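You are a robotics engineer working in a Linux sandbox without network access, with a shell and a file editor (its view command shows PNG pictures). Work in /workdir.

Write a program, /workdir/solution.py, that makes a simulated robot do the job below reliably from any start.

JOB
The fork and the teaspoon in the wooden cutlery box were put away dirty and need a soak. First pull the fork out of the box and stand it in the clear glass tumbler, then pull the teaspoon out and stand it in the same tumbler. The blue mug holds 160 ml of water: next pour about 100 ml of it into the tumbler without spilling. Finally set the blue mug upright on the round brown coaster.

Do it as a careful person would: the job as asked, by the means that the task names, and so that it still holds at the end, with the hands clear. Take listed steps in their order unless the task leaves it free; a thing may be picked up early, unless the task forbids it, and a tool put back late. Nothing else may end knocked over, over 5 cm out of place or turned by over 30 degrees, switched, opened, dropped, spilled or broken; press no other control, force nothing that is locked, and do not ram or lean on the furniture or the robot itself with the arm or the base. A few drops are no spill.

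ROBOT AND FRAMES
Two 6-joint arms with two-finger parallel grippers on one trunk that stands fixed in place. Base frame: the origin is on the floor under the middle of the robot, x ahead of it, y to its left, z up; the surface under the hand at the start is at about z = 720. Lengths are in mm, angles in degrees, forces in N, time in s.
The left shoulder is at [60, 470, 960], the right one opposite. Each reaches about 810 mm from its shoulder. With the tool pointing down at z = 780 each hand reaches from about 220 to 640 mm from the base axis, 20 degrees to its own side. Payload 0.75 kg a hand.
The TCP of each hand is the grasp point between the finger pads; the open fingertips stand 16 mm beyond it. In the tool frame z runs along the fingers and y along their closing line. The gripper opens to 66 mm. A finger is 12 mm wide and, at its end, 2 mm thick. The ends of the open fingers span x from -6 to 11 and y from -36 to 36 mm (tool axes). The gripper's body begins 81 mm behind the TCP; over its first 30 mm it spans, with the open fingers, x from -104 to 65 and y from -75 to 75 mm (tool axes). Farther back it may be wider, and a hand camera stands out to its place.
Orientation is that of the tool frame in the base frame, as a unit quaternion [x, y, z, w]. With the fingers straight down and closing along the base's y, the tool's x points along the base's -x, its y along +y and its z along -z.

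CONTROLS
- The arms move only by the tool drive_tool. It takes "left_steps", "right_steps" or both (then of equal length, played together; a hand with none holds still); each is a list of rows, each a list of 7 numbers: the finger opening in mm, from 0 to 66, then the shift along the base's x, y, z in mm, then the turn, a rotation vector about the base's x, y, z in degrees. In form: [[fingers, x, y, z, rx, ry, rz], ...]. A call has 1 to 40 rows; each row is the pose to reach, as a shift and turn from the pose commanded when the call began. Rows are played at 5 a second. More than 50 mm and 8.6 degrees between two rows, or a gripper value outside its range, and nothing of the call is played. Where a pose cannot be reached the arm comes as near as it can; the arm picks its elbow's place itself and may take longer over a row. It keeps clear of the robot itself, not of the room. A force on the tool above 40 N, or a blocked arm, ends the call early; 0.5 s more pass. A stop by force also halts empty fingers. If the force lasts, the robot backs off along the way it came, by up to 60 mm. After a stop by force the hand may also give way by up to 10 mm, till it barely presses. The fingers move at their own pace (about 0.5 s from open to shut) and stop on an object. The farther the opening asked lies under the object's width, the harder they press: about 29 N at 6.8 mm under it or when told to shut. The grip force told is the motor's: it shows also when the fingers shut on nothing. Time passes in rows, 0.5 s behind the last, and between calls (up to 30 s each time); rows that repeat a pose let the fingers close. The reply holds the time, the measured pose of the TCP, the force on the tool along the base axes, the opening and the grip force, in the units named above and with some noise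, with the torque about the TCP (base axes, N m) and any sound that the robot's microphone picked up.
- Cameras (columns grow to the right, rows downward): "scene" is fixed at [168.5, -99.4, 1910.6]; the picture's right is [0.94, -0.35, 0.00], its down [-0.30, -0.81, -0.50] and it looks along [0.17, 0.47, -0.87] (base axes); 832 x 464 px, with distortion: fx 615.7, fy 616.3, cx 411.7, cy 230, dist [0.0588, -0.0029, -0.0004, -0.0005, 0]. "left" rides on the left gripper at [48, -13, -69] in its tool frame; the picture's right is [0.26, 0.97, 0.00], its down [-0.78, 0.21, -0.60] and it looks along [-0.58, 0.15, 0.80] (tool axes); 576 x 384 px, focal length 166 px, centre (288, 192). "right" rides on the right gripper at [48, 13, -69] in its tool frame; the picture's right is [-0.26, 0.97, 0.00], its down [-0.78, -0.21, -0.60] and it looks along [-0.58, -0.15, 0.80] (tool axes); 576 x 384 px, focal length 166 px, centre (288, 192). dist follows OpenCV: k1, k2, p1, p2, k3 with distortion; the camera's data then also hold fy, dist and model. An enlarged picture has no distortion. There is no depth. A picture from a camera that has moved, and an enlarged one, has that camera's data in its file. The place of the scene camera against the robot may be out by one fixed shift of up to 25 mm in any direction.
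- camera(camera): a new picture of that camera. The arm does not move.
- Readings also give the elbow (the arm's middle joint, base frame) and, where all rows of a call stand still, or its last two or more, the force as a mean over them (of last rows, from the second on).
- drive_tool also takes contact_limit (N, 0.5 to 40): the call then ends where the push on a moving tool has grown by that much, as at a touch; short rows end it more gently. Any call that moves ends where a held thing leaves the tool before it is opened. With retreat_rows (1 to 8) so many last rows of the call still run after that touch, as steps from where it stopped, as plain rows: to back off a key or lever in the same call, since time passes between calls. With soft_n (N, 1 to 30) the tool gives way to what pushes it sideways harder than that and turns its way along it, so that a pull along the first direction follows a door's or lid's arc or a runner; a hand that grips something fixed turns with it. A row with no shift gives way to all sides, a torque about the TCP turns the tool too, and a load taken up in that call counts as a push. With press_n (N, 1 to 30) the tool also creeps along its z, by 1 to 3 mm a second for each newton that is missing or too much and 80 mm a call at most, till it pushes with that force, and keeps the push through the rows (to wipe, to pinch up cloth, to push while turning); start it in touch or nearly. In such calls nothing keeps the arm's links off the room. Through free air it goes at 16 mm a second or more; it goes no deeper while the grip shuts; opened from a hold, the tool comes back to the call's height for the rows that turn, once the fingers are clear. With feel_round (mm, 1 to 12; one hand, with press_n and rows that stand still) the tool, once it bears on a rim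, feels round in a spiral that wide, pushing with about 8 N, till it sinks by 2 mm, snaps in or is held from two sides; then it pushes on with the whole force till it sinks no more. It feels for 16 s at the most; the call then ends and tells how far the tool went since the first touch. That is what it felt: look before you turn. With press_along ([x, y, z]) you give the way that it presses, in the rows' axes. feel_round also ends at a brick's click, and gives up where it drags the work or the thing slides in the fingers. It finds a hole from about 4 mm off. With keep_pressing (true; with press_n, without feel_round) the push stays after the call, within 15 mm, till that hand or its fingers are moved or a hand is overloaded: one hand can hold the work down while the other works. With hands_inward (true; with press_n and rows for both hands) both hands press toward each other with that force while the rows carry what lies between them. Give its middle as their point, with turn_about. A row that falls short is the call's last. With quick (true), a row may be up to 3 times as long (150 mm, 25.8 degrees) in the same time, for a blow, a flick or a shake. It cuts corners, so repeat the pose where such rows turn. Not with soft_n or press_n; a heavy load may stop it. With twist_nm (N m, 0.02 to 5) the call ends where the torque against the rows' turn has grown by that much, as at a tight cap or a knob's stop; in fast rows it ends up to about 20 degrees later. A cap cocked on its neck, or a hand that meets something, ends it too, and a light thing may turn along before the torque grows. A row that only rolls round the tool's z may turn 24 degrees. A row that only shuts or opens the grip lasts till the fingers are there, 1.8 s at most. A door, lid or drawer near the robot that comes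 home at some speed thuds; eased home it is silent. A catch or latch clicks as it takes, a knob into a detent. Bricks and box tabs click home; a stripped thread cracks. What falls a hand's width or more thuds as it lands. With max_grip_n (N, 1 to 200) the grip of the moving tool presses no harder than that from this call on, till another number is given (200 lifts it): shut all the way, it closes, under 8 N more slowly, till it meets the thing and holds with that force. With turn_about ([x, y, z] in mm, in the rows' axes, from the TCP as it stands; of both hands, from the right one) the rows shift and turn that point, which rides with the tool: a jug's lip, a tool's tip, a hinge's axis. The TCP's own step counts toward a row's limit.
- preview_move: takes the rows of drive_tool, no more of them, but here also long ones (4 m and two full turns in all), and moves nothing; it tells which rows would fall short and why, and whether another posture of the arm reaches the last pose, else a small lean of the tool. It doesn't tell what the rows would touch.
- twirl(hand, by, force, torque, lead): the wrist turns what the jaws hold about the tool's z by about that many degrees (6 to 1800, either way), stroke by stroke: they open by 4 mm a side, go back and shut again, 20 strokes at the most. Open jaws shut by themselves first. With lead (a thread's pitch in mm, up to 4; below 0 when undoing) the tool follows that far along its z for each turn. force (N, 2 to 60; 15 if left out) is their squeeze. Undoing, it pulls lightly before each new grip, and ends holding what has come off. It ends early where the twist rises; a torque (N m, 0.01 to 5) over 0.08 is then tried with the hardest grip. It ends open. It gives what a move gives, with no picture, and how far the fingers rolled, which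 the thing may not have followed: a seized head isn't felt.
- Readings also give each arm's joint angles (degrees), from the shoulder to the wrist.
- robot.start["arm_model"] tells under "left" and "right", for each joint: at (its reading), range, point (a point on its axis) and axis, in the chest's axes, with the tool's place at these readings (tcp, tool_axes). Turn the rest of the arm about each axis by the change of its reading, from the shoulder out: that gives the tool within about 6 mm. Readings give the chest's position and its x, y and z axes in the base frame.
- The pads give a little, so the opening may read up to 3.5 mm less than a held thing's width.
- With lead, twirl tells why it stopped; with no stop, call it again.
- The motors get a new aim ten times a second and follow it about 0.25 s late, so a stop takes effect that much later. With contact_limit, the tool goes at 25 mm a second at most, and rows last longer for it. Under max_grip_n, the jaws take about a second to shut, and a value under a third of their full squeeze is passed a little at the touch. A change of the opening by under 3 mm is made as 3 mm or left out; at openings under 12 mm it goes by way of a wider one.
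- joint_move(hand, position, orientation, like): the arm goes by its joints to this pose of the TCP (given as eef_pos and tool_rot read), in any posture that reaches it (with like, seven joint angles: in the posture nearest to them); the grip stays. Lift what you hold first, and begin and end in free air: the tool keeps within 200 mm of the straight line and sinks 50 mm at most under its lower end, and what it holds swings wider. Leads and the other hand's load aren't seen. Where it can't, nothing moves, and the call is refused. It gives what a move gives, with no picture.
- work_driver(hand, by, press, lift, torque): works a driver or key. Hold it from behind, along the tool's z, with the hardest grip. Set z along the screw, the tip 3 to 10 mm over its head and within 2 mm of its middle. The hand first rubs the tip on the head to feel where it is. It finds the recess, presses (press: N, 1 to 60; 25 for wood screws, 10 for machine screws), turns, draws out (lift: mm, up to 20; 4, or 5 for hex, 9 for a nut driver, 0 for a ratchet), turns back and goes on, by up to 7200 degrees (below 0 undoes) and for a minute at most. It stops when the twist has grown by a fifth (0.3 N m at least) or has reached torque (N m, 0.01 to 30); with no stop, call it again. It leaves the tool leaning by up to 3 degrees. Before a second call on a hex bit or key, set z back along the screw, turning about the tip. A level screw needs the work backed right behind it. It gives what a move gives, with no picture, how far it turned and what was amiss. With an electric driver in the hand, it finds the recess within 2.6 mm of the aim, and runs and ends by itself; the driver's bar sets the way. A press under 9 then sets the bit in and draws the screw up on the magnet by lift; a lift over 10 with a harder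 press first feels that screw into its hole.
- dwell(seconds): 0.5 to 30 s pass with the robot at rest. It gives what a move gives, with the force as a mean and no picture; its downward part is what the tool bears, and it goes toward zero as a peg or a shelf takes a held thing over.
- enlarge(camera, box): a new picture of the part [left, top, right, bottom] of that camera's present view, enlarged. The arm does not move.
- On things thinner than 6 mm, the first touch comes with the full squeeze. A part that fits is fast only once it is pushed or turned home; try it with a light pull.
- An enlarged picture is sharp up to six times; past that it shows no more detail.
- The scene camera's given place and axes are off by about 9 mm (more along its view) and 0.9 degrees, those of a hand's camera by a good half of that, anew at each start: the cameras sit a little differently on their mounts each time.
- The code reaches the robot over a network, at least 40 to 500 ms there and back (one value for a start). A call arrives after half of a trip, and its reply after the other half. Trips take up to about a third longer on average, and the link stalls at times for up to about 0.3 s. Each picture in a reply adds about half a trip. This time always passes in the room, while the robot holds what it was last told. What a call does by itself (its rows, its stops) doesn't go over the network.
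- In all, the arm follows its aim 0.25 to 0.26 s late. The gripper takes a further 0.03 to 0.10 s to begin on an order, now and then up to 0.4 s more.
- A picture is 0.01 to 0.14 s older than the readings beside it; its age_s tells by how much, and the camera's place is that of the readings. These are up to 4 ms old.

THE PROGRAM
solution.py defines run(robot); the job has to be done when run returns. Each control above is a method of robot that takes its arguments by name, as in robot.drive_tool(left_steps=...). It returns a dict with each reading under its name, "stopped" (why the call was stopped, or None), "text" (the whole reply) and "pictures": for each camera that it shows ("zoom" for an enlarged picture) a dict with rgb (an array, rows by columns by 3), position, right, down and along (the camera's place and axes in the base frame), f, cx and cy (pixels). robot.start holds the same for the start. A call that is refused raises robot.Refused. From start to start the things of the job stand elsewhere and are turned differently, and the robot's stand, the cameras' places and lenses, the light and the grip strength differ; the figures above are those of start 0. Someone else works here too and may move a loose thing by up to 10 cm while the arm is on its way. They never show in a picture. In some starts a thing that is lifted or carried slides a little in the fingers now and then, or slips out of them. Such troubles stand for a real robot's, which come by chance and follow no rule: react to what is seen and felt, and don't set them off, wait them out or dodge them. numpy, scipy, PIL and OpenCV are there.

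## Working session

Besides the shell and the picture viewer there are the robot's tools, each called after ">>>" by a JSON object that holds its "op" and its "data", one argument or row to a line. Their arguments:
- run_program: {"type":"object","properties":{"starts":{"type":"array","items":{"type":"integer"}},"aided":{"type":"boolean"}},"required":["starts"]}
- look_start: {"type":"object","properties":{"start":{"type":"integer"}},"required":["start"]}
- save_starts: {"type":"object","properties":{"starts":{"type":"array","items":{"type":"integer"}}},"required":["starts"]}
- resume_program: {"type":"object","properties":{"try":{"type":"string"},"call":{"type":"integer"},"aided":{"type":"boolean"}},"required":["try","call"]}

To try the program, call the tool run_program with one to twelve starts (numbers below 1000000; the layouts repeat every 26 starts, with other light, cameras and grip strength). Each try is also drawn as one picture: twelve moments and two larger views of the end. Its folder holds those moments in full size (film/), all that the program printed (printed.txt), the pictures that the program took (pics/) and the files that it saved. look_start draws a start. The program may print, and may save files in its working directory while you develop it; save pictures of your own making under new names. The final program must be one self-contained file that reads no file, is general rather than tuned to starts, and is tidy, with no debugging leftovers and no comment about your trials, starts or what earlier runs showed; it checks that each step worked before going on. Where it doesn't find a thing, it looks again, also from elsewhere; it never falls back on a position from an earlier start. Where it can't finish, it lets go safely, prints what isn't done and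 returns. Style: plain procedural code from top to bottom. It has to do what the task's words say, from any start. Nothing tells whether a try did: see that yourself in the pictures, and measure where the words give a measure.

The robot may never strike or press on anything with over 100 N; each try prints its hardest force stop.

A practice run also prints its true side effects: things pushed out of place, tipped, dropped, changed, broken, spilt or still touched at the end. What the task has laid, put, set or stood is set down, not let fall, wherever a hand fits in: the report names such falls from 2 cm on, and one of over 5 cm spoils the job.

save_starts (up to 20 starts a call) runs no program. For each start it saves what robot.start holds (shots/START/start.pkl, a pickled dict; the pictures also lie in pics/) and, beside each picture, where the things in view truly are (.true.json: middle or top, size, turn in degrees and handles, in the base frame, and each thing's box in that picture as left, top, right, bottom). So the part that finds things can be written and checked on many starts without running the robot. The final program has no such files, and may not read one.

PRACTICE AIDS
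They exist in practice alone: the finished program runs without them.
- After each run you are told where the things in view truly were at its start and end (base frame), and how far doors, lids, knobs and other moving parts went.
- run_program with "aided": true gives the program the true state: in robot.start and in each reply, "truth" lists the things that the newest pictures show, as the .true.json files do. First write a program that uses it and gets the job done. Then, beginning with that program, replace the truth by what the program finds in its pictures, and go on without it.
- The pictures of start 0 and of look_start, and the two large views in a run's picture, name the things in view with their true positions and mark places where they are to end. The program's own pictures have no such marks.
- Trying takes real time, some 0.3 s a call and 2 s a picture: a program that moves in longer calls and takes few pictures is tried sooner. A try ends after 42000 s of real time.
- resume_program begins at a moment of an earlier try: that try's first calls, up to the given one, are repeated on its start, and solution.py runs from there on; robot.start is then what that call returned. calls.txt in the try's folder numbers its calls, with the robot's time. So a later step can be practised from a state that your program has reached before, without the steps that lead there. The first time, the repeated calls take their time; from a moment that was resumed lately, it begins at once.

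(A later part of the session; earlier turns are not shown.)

View /workdir/v/a.png

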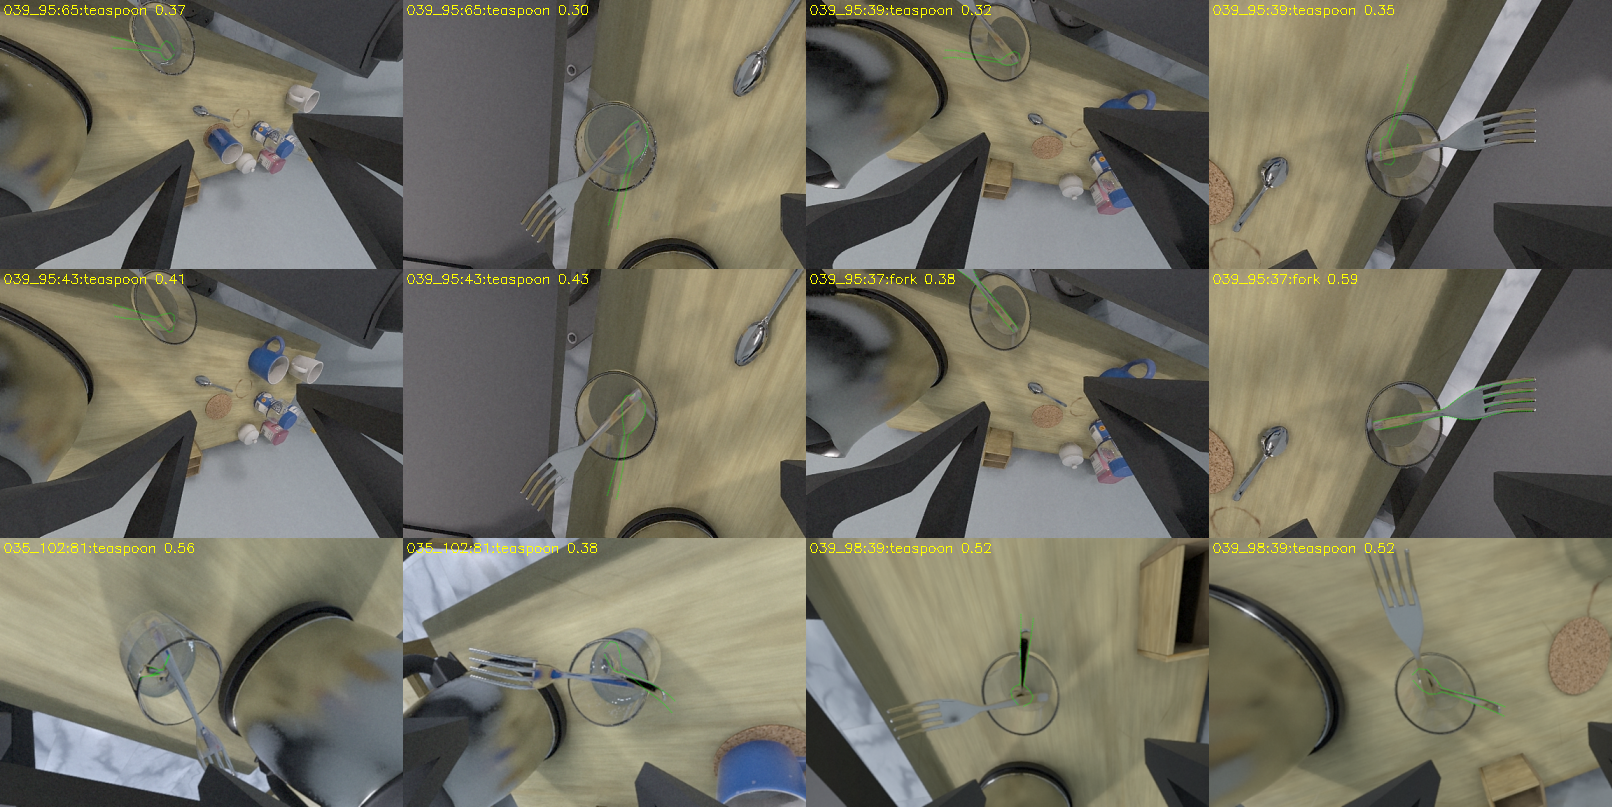

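```bash
cd /workdir && wc -l src/*.py && cat src/a_arm.py
```

```text
  250 src/a_arm.py
  219 src/b_eye.py
  362 src/c_plan.py
  209 src/d_find.py
  223 src/e_moves.py
  394 src/f_job.py
 1657 total
import cv2
import numpy as np
from scipy.spatial.transform import Rotation

X, Y, Z = np.eye(3)
TABLE = 720.0
SIDE = {"left": 1, "right": -1}

# Arm: link lengths, the bend of the upper arm, and the joint ranges that plans may use.
# The elbow stays bent, since in a straight arm the joints' friction reads as a large force.
UPPER, FORE, HAND, BEND = 305.9, 300.0, 199.7, 11.31
LOWEST = np.array([-170, -95, 50, -168, 14, -168])
HIGHEST = np.array([170, 66, 165, 168, 120, 168])
LADEN = np.array([0, 0, 13, 0, 0, 0])
TOOL_AXES = np.array([[0.0, 0, 1], [0, 1, 0], [-1, 0, 0]])
# Degrees that each joint gives for each millimetre that the hand, the elbow and the filled mug reach out.
HAND_SAG = np.array([0, 0.00225, 0.00143, 0, 0, 0])
ELBOW_SAG = np.array([0, 0.0018, -0.00143, 0, 0, 0])
MUG_SAG = np.array([0, 0.001, 0.0022, 0.015, 0.015, 0.015])
# Degrees by which friction holds each joint back, and how much that grows with its sag.
LAG = np.array([0.16, 0.53, 0.46, 0.25, 0.25, 0.18])
LAG_GROWTH = np.array([0, 0.48, 0, 0, 0, 0])
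# Usual size of the arm's errors: six joint offsets, the stand's height, the hand camera's turn and shift.
ERROR_SIZES = np.array([0.05, 0.6, 0.6, 1.5, 2.2, 2.0, 5.0, 0.5, 0.5, 0.5, 6.0, 5.0, 7.0])
OPEN = 66

# The state of the arm in use, and that of an arm which waits.
rig, resting = {}, {}


class Trouble(Exception):
    """A step of the job did not work."""


# ---------------------------------------------------------------- geometry

def turn(vectors):
    """Rotation matrices of rotation vectors in degrees."""
    vectors = np.asarray(vectors, float)
    matrices = Rotation.from_rotvec(np.radians(vectors.reshape(-1, 3))).as_matrix()
    return matrices.reshape(vectors.shape[:-1] + (3, 3))


def turn_vector(matrices):
    vectors = Rotation.from_matrix(matrices.reshape(-1, 3, 3)).as_rotvec()
    return np.degrees(vectors).reshape(matrices.shape[:-1])


def spin(axis, degrees):
    return turn(np.multiply.outer(degrees, axis))


def back(R):
    return np.swapaxes(R, -1, -2)


def rotated(R, v):
    return (R @ np.asarray(v, float)[..., None])[..., 0]


def size(v):
    return np.linalg.norm(v, axis=-1)


def unit(v):
    return v / size(v)[..., None]


def wrapped(degrees):
    return (degrees + 180) % 360 - 180


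def bearing(v):
    return np.degrees(np.arctan2(v[..., 1], v[..., 0]))


def pose(p, R=np.eye(3)):
    """4 x 4 poses from positions and rotations."""
    p = np.asarray(p, float)
    T = np.zeros(np.broadcast_shapes(p.shape[:-1], R.shape[:-2]) + (4, 4))
    T[..., :3, :3], T[..., :3, 3], T[..., 3, 3] = R, p, 1
    return T


def spin_poses(degrees):
    return pose([0, 0, 0], spin(Z, degrees))


def place(T):
    return T[..., :3, 3]


def axes(T):
    return T[..., :3, :3]


def undo(T):
    return pose(-rotated(back(axes(T)), place(T)), back(axes(T)))


def shifted(T, by):
    return pose(place(T) + by, axes(T))


def apart(a, b):
    """The level distance between two poses."""
    return size((place(a) - place(b))[..., :2])


def placed(T, points):
    """The points (any shape) of a thing, for each of the poses T."""
    flat = points.reshape(-1, 3) @ back(axes(T)) + place(T)[..., None, :]
    return flat.reshape(T.shape[:-2] + points.shape)


def between(a, b, count):
    """Poses on the straight way from a to b, both included, along a new last-but-two axis."""
    s = np.linspace(0, 1, count)[:, None]
    sweep = turn(turn_vector(axes(b) @ back(axes(a)))[..., None, :] * s)
    return pose(place(a)[..., None, :] * (1 - s) + place(b)[..., None, :] * s, sweep @ axes(a)[..., None, :, :])


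# ---------------------------------------------------------------- the arm

def shoulder(hand=None):
    return np.array([60.0, 470.0 * SIDE[hand or rig["hand"]], 960.0])


def forward(q):
    """Tool pose and elbow place for the six joint angles."""
    yaw = spin(Z, q[..., 0])
    elbow = shoulder() + (yaw @ spin(Y, q[..., 1] + BEND))[..., 2] * UPPER
    forearm = yaw @ spin(Y, q[..., 1] + q[..., 2] - 90)
    R = forearm @ spin(X, q[..., 3]) @ spin(Y, q[..., 4]) @ spin(X, q[..., 5]) @ TOOL_AXES
    return pose(elbow + forearm[..., 0] * FORE + R[..., 2] * HAND, R), elbow


def inverse(T):
    """Joint angles for tool poses, elbow up. Out of reach, the elbow comes out straight."""
    wrist = place(T) - axes(T)[..., 2] * HAND - shoulder()
    reach = np.clip(size(wrist), 50, UPPER + FORE - 0.01)
    rise = np.degrees(np.arccos((UPPER**2 + reach**2 - FORE**2) / (2 * UPPER * reach)))
    fold = np.degrees(np.arccos((UPPER**2 + FORE**2 - reach**2) / (2 * UPPER * FORE)))
    q1 = bearing(wrist)
    q2 = np.degrees(np.arctan2(size(wrist[..., :2]), wrist[..., 2])) - rise - BEND
    q3 = 180 - fold + BEND
    M = back(spin(Z, q1) @ spin(Y, q2 + q3 - 90)) @ axes(T) @ TOOL_AXES.T
    rest = np.degrees([np.arctan2(M[..., 1, 0], -M[..., 2, 0]), np.arccos(np.clip(M[..., 0, 0], -1, 1)),
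                       np.arctan2(M[..., 0, 1], M[..., 0, 2])])
    return np.stack([q1, q2, q3, *rest], -1)


def reading(name):
    return rig["readings"][rig["hand"] + "_" + name]


def read_pose():
    return pose(reading("eef_pos"), Rotation.from_quat(reading("tool_rot")).as_matrix())


def true_pose(q, errors):
    """Where the tool really is at the read joint angles q, given the arm's errors."""
    return shifted(forward(q + errors[..., :6])[0], errors[..., 6:7] * Z)


def joints_for(T):
    """The joint readings at which the tool really stands at T."""
    return inverse(shifted(T, -rig["errors"][6] * Z)) - rig["errors"][:6]


def joints():
    return inverse(read_pose())


def tool():
    return true_pose(joints(), rig["errors"])


def drive(rows, **options):
    reply = rig["robot"].drive_tool(**{rig["hand"] + "_steps": np.array(rows, float).tolist()}, **options)
    rig["readings"] = reply
    return reply["stopped"] or ("out of reach" if "out of reach" in reply["text"] else None)


def levers(q):
    """How many millimetres the held thing's middle sinks for each radian of each joint."""
    nudged = forward(q[..., None, :] + np.vstack([np.zeros(6), np.degrees(0.001) * np.eye(6)]))[0]
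    heights = placed(nudged, rig["middle"])[..., 2]
    return (heights[..., :1] - heights[..., 1:]) / 0.001


def strain(q, weight):
    """How far each joint sags under the arm and a share of the filled mug's weight, and how far it lags."""
    T, elbow = forward(q)
    outward = spin(Z, q[..., 0])[..., 0]
    hand, elbow = (((point - shoulder()) * outward).sum(-1, keepdims=True) for point in (placed(T, -130 * Z), elbow))
    sag = hand * HAND_SAG + elbow * ELBOW_SAG + weight[..., None] * levers(q) * MUG_SAG
    return sag, LAG + LAG_GROWTH * np.abs(sag)


def perform(steps, weights):
    """Play joint angles, five a second from the present ones on, leading each joint by its lag and sag.

    Returns why the move was stopped, or None.
    """
    sags, lags = strain(steps, weights)
    leads = [rig["lead"]]
    for change, lag in zip(np.diff(steps, axis=0), lags[1:]):
        leads.append(np.clip(leads[-1] + np.clip(8 * change, -0.8, 0.8), -lag, lag))
    aims = forward(steps + leads - sags)[0]
    for first in range(0, len(aims) - 1, 40):
        start, ends = aims[first], aims[first + 1:first + 41]
        stopped = drive(np.c_[np.full(len(ends), rig["opening"]), place(ends) - place(start),
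                              turn_vector(axes(ends) @ axes(start).T)])
        if stopped:
            rig.update(lead=np.minimum(*strain(joints(), weights[first])), weight=weights[first])
            return stopped
    rig.update(lead=np.clip(leads[-1] + 0.5 * (steps[-1] - joints()), -lags[-1], lags[-1]), weight=weights[-1])
    return None


def follow(path, speed=130.0, spin_rate=28.0, weight=None):
    """Go along a path of joint angles with a gentle start and end, changing to a new share of the mug's weight."""
    path = np.vstack([joints(), path])
    gain = 0 if weight is None else weight - rig["weight"]
    T = forward(path)[0]
    swing = np.maximum(size(turn_vector(axes(T[1:]) @ back(axes(T[:-1])))), np.abs(np.diff(path[:, 2])) * 1.3)
    clock = np.r_[0, np.cumsum(np.maximum(size(np.diff(place(T), axis=0)) / speed, swing / spin_rate))]
    count = int(np.ceil(5 * (clock[-1] + abs(gain)) + 1e-6))
    pace = np.convolve(np.ones(count), np.ones(min(count, 4)))
    s = np.r_[0, np.cumsum(pace), pace.sum()] / pace.sum()
    return perform(np.stack([np.interp(s * clock[-1], clock, column) for column in path.T], 1), rig["weight"] + s * gain)


def take_hand(hand):
    rig.update(hand=hand, opening=OPEN, lead=np.zeros(6), balance=np.ones(3), calibrated=False, offset=np.zeros(3),
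               errors=np.zeros(len(ERROR_SIZES)), doubt=np.diag(np.r_[np.ones(6), ERROR_SIZES]**2),
               held=None, hold=None, weight=0.0, middle=np.zeros(3))


def facing(heading, pitch=0.0, roll=0.0):
    """Tool axes: pitched up from straight down toward the heading, then rolled about the fingers."""
    return spin(Z, heading) @ spin(Y, 90 - np.asarray(pitch)) @ TOOL_AXES @ spin(Z, roll)


def park():
    """Rise clear of the table, then swing the arm out to its own side."""
    here = tool()
    raised = joints_for(between(here, shifted(here, max(0, 1060 - here[2, 3]) * Z), 8))
    follow(np.vstack([raised, np.linspace(raised[-1], [0, -25, 100, 0, 100, 0], 12)]), 170)
```

```bash
cd /workdir && cat src/b_eye.py
```

```text
# ---------------------------------------------------------------- pictures

def camera_pose(pic):
    return pose(pic["position"], np.array([pic["right"], pic["down"], pic["along"]]).T)


def filed(pic):
    """A picture with the arm's joints, and the camera's colour balance and nominal pose in the tool frame."""
    return dict(pic, joints=joints(), balance=rig["balance"], lens=undo(read_pose()) @ camera_pose(pic))


def eye(pic, errors, in_hand=False):
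    """The real pose of the camera that took a picture, in the base frame or the tool frame."""
    lens = pose(place(pic["lens"]) + errors[..., 10:13], turn(errors[..., 7:10]) @ axes(pic["lens"]))
    return lens if in_hand else true_pose(pic["joints"], errors) @ lens


def pixels(pic, points):
    """Pixel coordinates of points given in the camera's frame."""
    scale = np.float32(pic["f"]) / np.maximum(points[..., 2:], 1)
    return points[..., :2] * scale + np.float32([pic["cx"] - 0.5, pic["cy"] - 0.5])


def project(pic, points, in_hand=False):
    return pixels(pic, placed(undo(eye(pic, rig["errors"], in_hand)), np.asarray(points, float)))


def sample(image, at):
    flat = at.reshape(-1, 2).astype(np.float32)
    grid = np.vstack([flat, np.zeros((-len(flat) % 2048, 2), np.float32)]).reshape(-1, 2048, 2)
    values = cv2.remap(image, grid, None, cv2.INTER_LINEAR).reshape((-1,) + image.shape[2:])
    return values[:len(flat)].reshape(at.shape[:-1] + image.shape[2:])


def rest(seconds=0.5):
    rig["readings"] = rig["robot"].dwell(seconds=seconds)


def wide_view():
    rest()
    return filed(rig["robot"].camera(camera=rig["hand"])["pictures"][rig["hand"]])


def close_view(points):
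    """An enlarged picture from the hand's camera that takes in these points."""
    rest()
    extent = np.array([2 * rig["cx"], 2 * rig["cy"]]).round()
    at = project(dict(rig, joints=joints()), points).reshape(-1, 2)
    half = extent * np.clip((np.ptp(at, axis=0) / extent).max() / 2, 1 / 12, 0.45)
    middle = np.clip((at.min(0) + at.max(0)) / 2, half, extent - half)
    box = np.r_[middle - half, middle + half].round().astype(int).tolist()
    return filed(rig["robot"].enlarge(camera=rig["hand"], box=box)["pictures"]["zoom"])


def tones(pic):
    """Log brightness, warmth (red over blue) and redness (red over green) of a picture."""
    if "tones" not in pic:
        smooth = cv2.GaussianBlur(pic["rgb"] * np.float32(pic["balance"]), (0, 0), 1.0)
        r, g, b = np.log(smooth + 15).transpose(2, 0, 1)
        pic["tones"] = np.dstack([(r + g + b) / 3, r - b, r - g])
    return pic["tones"]


def edges(pic, blur):
    """Thin edges as vectors of about unit strength, spread over blur pixels.

    They are double-angle vectors, or in a picture marked "blue" vectors that point to the bluer side.
    """
    if "edges" not in pic:
        image = -tones(pic)[..., 1] if "blue" in pic else tones(pic) * np.float32([1, 0.8, 0.8])
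        slope = cv2.Sobel(image, -1, 1, 0, scale=1 / 8) + 1j * cv2.Sobel(image, -1, 0, 1, scale=1 / 8)
        vector = slope if "blue" in pic else (slope**2).sum(2)
        steep = (np.abs(vector) if "blue" in pic else np.sqrt(np.abs(vector))).astype(np.float32)
        angle = np.angle(vector) / (1 if "blue" in pic else 2)
        at = np.dstack(np.meshgrid(np.arange(image.shape[1]), np.arange(image.shape[0])))
        step = np.dstack([np.cos(angle), np.sin(angle)])
        crest = (steep >= sample(steep, at + step)) & (steep >= sample(steep, at - step))
        vector *= crest * steep**2 / (steep**2 + (0.025 if "blue" in pic else 0.012)**2) / (np.abs(vector) + 1e-12)
        pic["edges"] = {0: np.dstack([vector.real, vector.imag]).astype(np.float32)}
    if blur not in pic["edges"]:
        pic["edges"][blur] = cv2.GaussianBlur(pic["edges"][0], (0, 0), blur) * (2.5 * blur)
    return pic["edges"][blur]


def marked_blue(pic):
    return {**{key: value for key, value in pic.items() if key != "edges"}, "blue": True}


# ---------------------------------------------------------------- fitting outlines to edges

def dashes(corners, step=3.0):
    """A line through the corners as short pieces: an array of pairs of points."""
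    pieces = []
    for a, b in zip(np.array(corners[:-1], float), np.array(corners[1:], float)):
        points = np.linspace(a, b, 1 + max(1, round(size(b - a) / step)))
        pieces.append(np.stack([points[:-1], points[1:]], 1))
    return np.concatenate(pieces)


def ring(radius, height, first=0.0, last=360.0, count=41):
    angles = np.radians(np.linspace(first, last, count))
    points = np.c_[radius * np.cos(angles), radius * np.sin(angles), np.full(count, height)]
    return np.stack([points[:-1], points[1:]], 1)


def flanks(viewer, low, high):
    """The two side outlines of a round body between two (radius, height) levels, and its near foot."""
    toward, half = bearing(viewer), np.degrees(np.arccos(min(high[0] / size(viewer[:2]), 1)))
    if half < 55:
        return np.zeros((0, 2, 3))
    lines = [dashes([spin(Z, toward + side * half) @ [r, 0, z] for r, z in (low, high)], 6) for side in (1, -1)]
    return np.concatenate(lines + [ring(low[0] - 1, low[1] - 5, toward - 0.7 * half, toward + 0.7 * half, 14)])


def strokes(pic, seen_from, outline):
    """Middles and normals in the picture of an outline's pieces, for poses in the camera's frame."""
    ends = pixels(pic, placed(seen_from.astype(np.float32), outline.astype(np.float32)))
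    along = ends[..., 1, :] - ends[..., 0, :]
    along /= np.hypot(along[..., :1], along[..., 1:]) + 1e-6
    return (ends[..., 0, :] + ends[..., 1, :]) / 2, along[..., ::-1] * np.float32([-1, 1])


def agreement(pic, at, normal, blur):
    edge, nx, ny = sample(edges(pic, blur), at), normal[..., 0], normal[..., 1]
    if "blue" not in pic:
        nx, ny = nx * nx - ny * ny, 2 * nx * ny
    return np.minimum(edge[..., 0] * nx + edge[..., 1] * ny, 1)


def fit(pics, outline_from, guess, spread, in_hand=False, tries=6000, blur=4.0, learn_above=None, pivot=np.eye(4)):
    """Fit a thing's outline to the edges of pictures. Returns its pose and a score from 0 to 1.

    spread holds the doubt about the guess: three shifts and three turns, at a pivot in the thing's own frame.
    With learn_above, the arm's errors are fitted along, and kept when the score exceeds it.
    With no spread, the doubt is what the last such fit left, of the thing and the errors together.
    """
    doubt = rig["doubt"] * (1 if learn_above else 1e-8)
    if spread is None:
        doubt[:2, :2] += 2.5**2 * np.eye(2)
    else:
        doubt[:6], doubt[:, :6] = 0, 0
        doubt[:6, :6] = np.diag(spread)**2
    scale = np.linalg.cholesky(doubt)
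    outlines = [outline_from(place(undo(guess) @ eye(pic, rig["errors"], in_hand))) for pic in pics]

    def unpack(x):
        change = x @ scale.T
        moved = pivot @ pose(change[..., :3], turn(change[..., 3:6])) @ undo(pivot)
        return guess @ moved, rig["errors"] + change[..., 6:]

    def drawn(x):
        T, errors = unpack(x)
        return [(pic, *strokes(pic, undo(eye(pic, errors, in_hand)) @ T, o)) for pic, o in zip(pics, outlines)]

    def slopes(x):
        views = drawn(np.vstack([x, x + 0.02 * np.eye(len(x))]))
        return [(pic, at[0], n[0], ((at[1:] - at[0]) * n[0]).sum(-1).T / 0.02) for pic, at, n in views]

    def scores(xs, soft):
        return np.concatenate([np.mean([agreement(*view, soft).mean(-1) for view in drawn(part)], 0)
                               for part in np.array_split(xs, 1 + len(xs) // 2000)])

    def ranked(xs, soft):
        return xs[np.argsort(0.004 * (xs**2).sum(1) - scores(xs, soft))]

    def polished(x):
        for reach in (4, 3, 2, 1.5, 1.5, 1.2):
            offsets = np.linspace(-2 * reach, 2 * reach, 25)
            A, b = [np.eye(len(x))], [-x]
            for pic, at, n, slope in slopes(x):
                pull = np.maximum(agreement(pic, at[:, None] + n[:, None] * offsets[:, None], n[:, None], 0.8), 0)
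                pull = pull**2 * np.exp(-0.5 * (offsets / reach)**2)
                near = pull * (np.abs(offsets - offsets[pull.argmax(1), None]) <= 1.5)
                weight = np.sqrt(pull.max(1)) / reach
                A.append(slope * weight[:, None])
                b.append((near * offsets).sum(1) / (near.sum(1) + 1e-9) * weight)
            A = np.vstack(A)
            left = np.linalg.inv(A.T @ A)
            x = x + left @ A.T @ np.concatenate(b)
        return x, left

    slope = np.vstack([view[3] for view in slopes(np.zeros(len(scale)))])
    _, gains, ways = np.linalg.svd(slope / np.sqrt(len(slope)), full_matrices=False)
    chance = np.random.default_rng(0)
    xs = chance.normal(size=(tries, 6)) @ ways[:6]
    for soft in (blur, 0.75 * blur, 0.5 * blur):
        xs = ranked(xs, soft)[:tries // 60]
        nudges = chance.normal(size=(12 * len(xs), 6)) / np.hypot(2 * gains[:6] / soft, 2)
        xs = np.vstack([xs, np.repeat(xs, 12, 0) + nudges @ ways[:6]])
    results = [polished(x) for x in ranked(xs, 0.5 * blur)[:160:20]]
    x, left = max(results, key=lambda result: scores(result[0][None], 1.0)[0] - 0.004 * result[0] @ result[0])
    score = scores(x[None], 1.0)[0]
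    T, errors = unpack(x)
    if learn_above and score > learn_above:
        rig.update(errors=errors, doubt=scale @ left @ scale.T)
    return T, score


def box_outline(viewer):
    rim = np.array([(-50, -42), (50, -42), (50, 42), (-50, 42), (-50, -42)], float)
    parts = [dashes(np.c_[rim, np.full(5, 95)], 6)]
    for a, b in ((-45, -2.5), (2.5, 45)):
        parts.append(dashes([(a, -37, 95), (b, -37, 95), (b, 37, 95), (a, 37, 95), (a, -37, 95)], 6))
    for a, b in zip(rim[:-1], rim[1:]):
        if (viewer[:2] - (a + b) / 2) @ (a + b) > 0:
            parts.append(dashes([(*a, 95), (*a, 0), (*b, 0), (*b, 95)], 7))
    return np.concatenate(parts)


def finger_outline(viewer):
    parts = []
    for side in (1, -1):
        a, b = np.array([8.5, side * 35, 16.5]), np.array([-0.6, side * 33, 15.9])
        parts += [dashes([a, a + 28 * np.array([0.226, side * 0.376, -1])], 1.5),
                  dashes([b, b + 50 * np.array([-0.343, side * 0.091, -1])], 2),
                  dashes([a - [0, side * 1.9, 0], b], 0.8)]
    return np.concatenate(parts)
```

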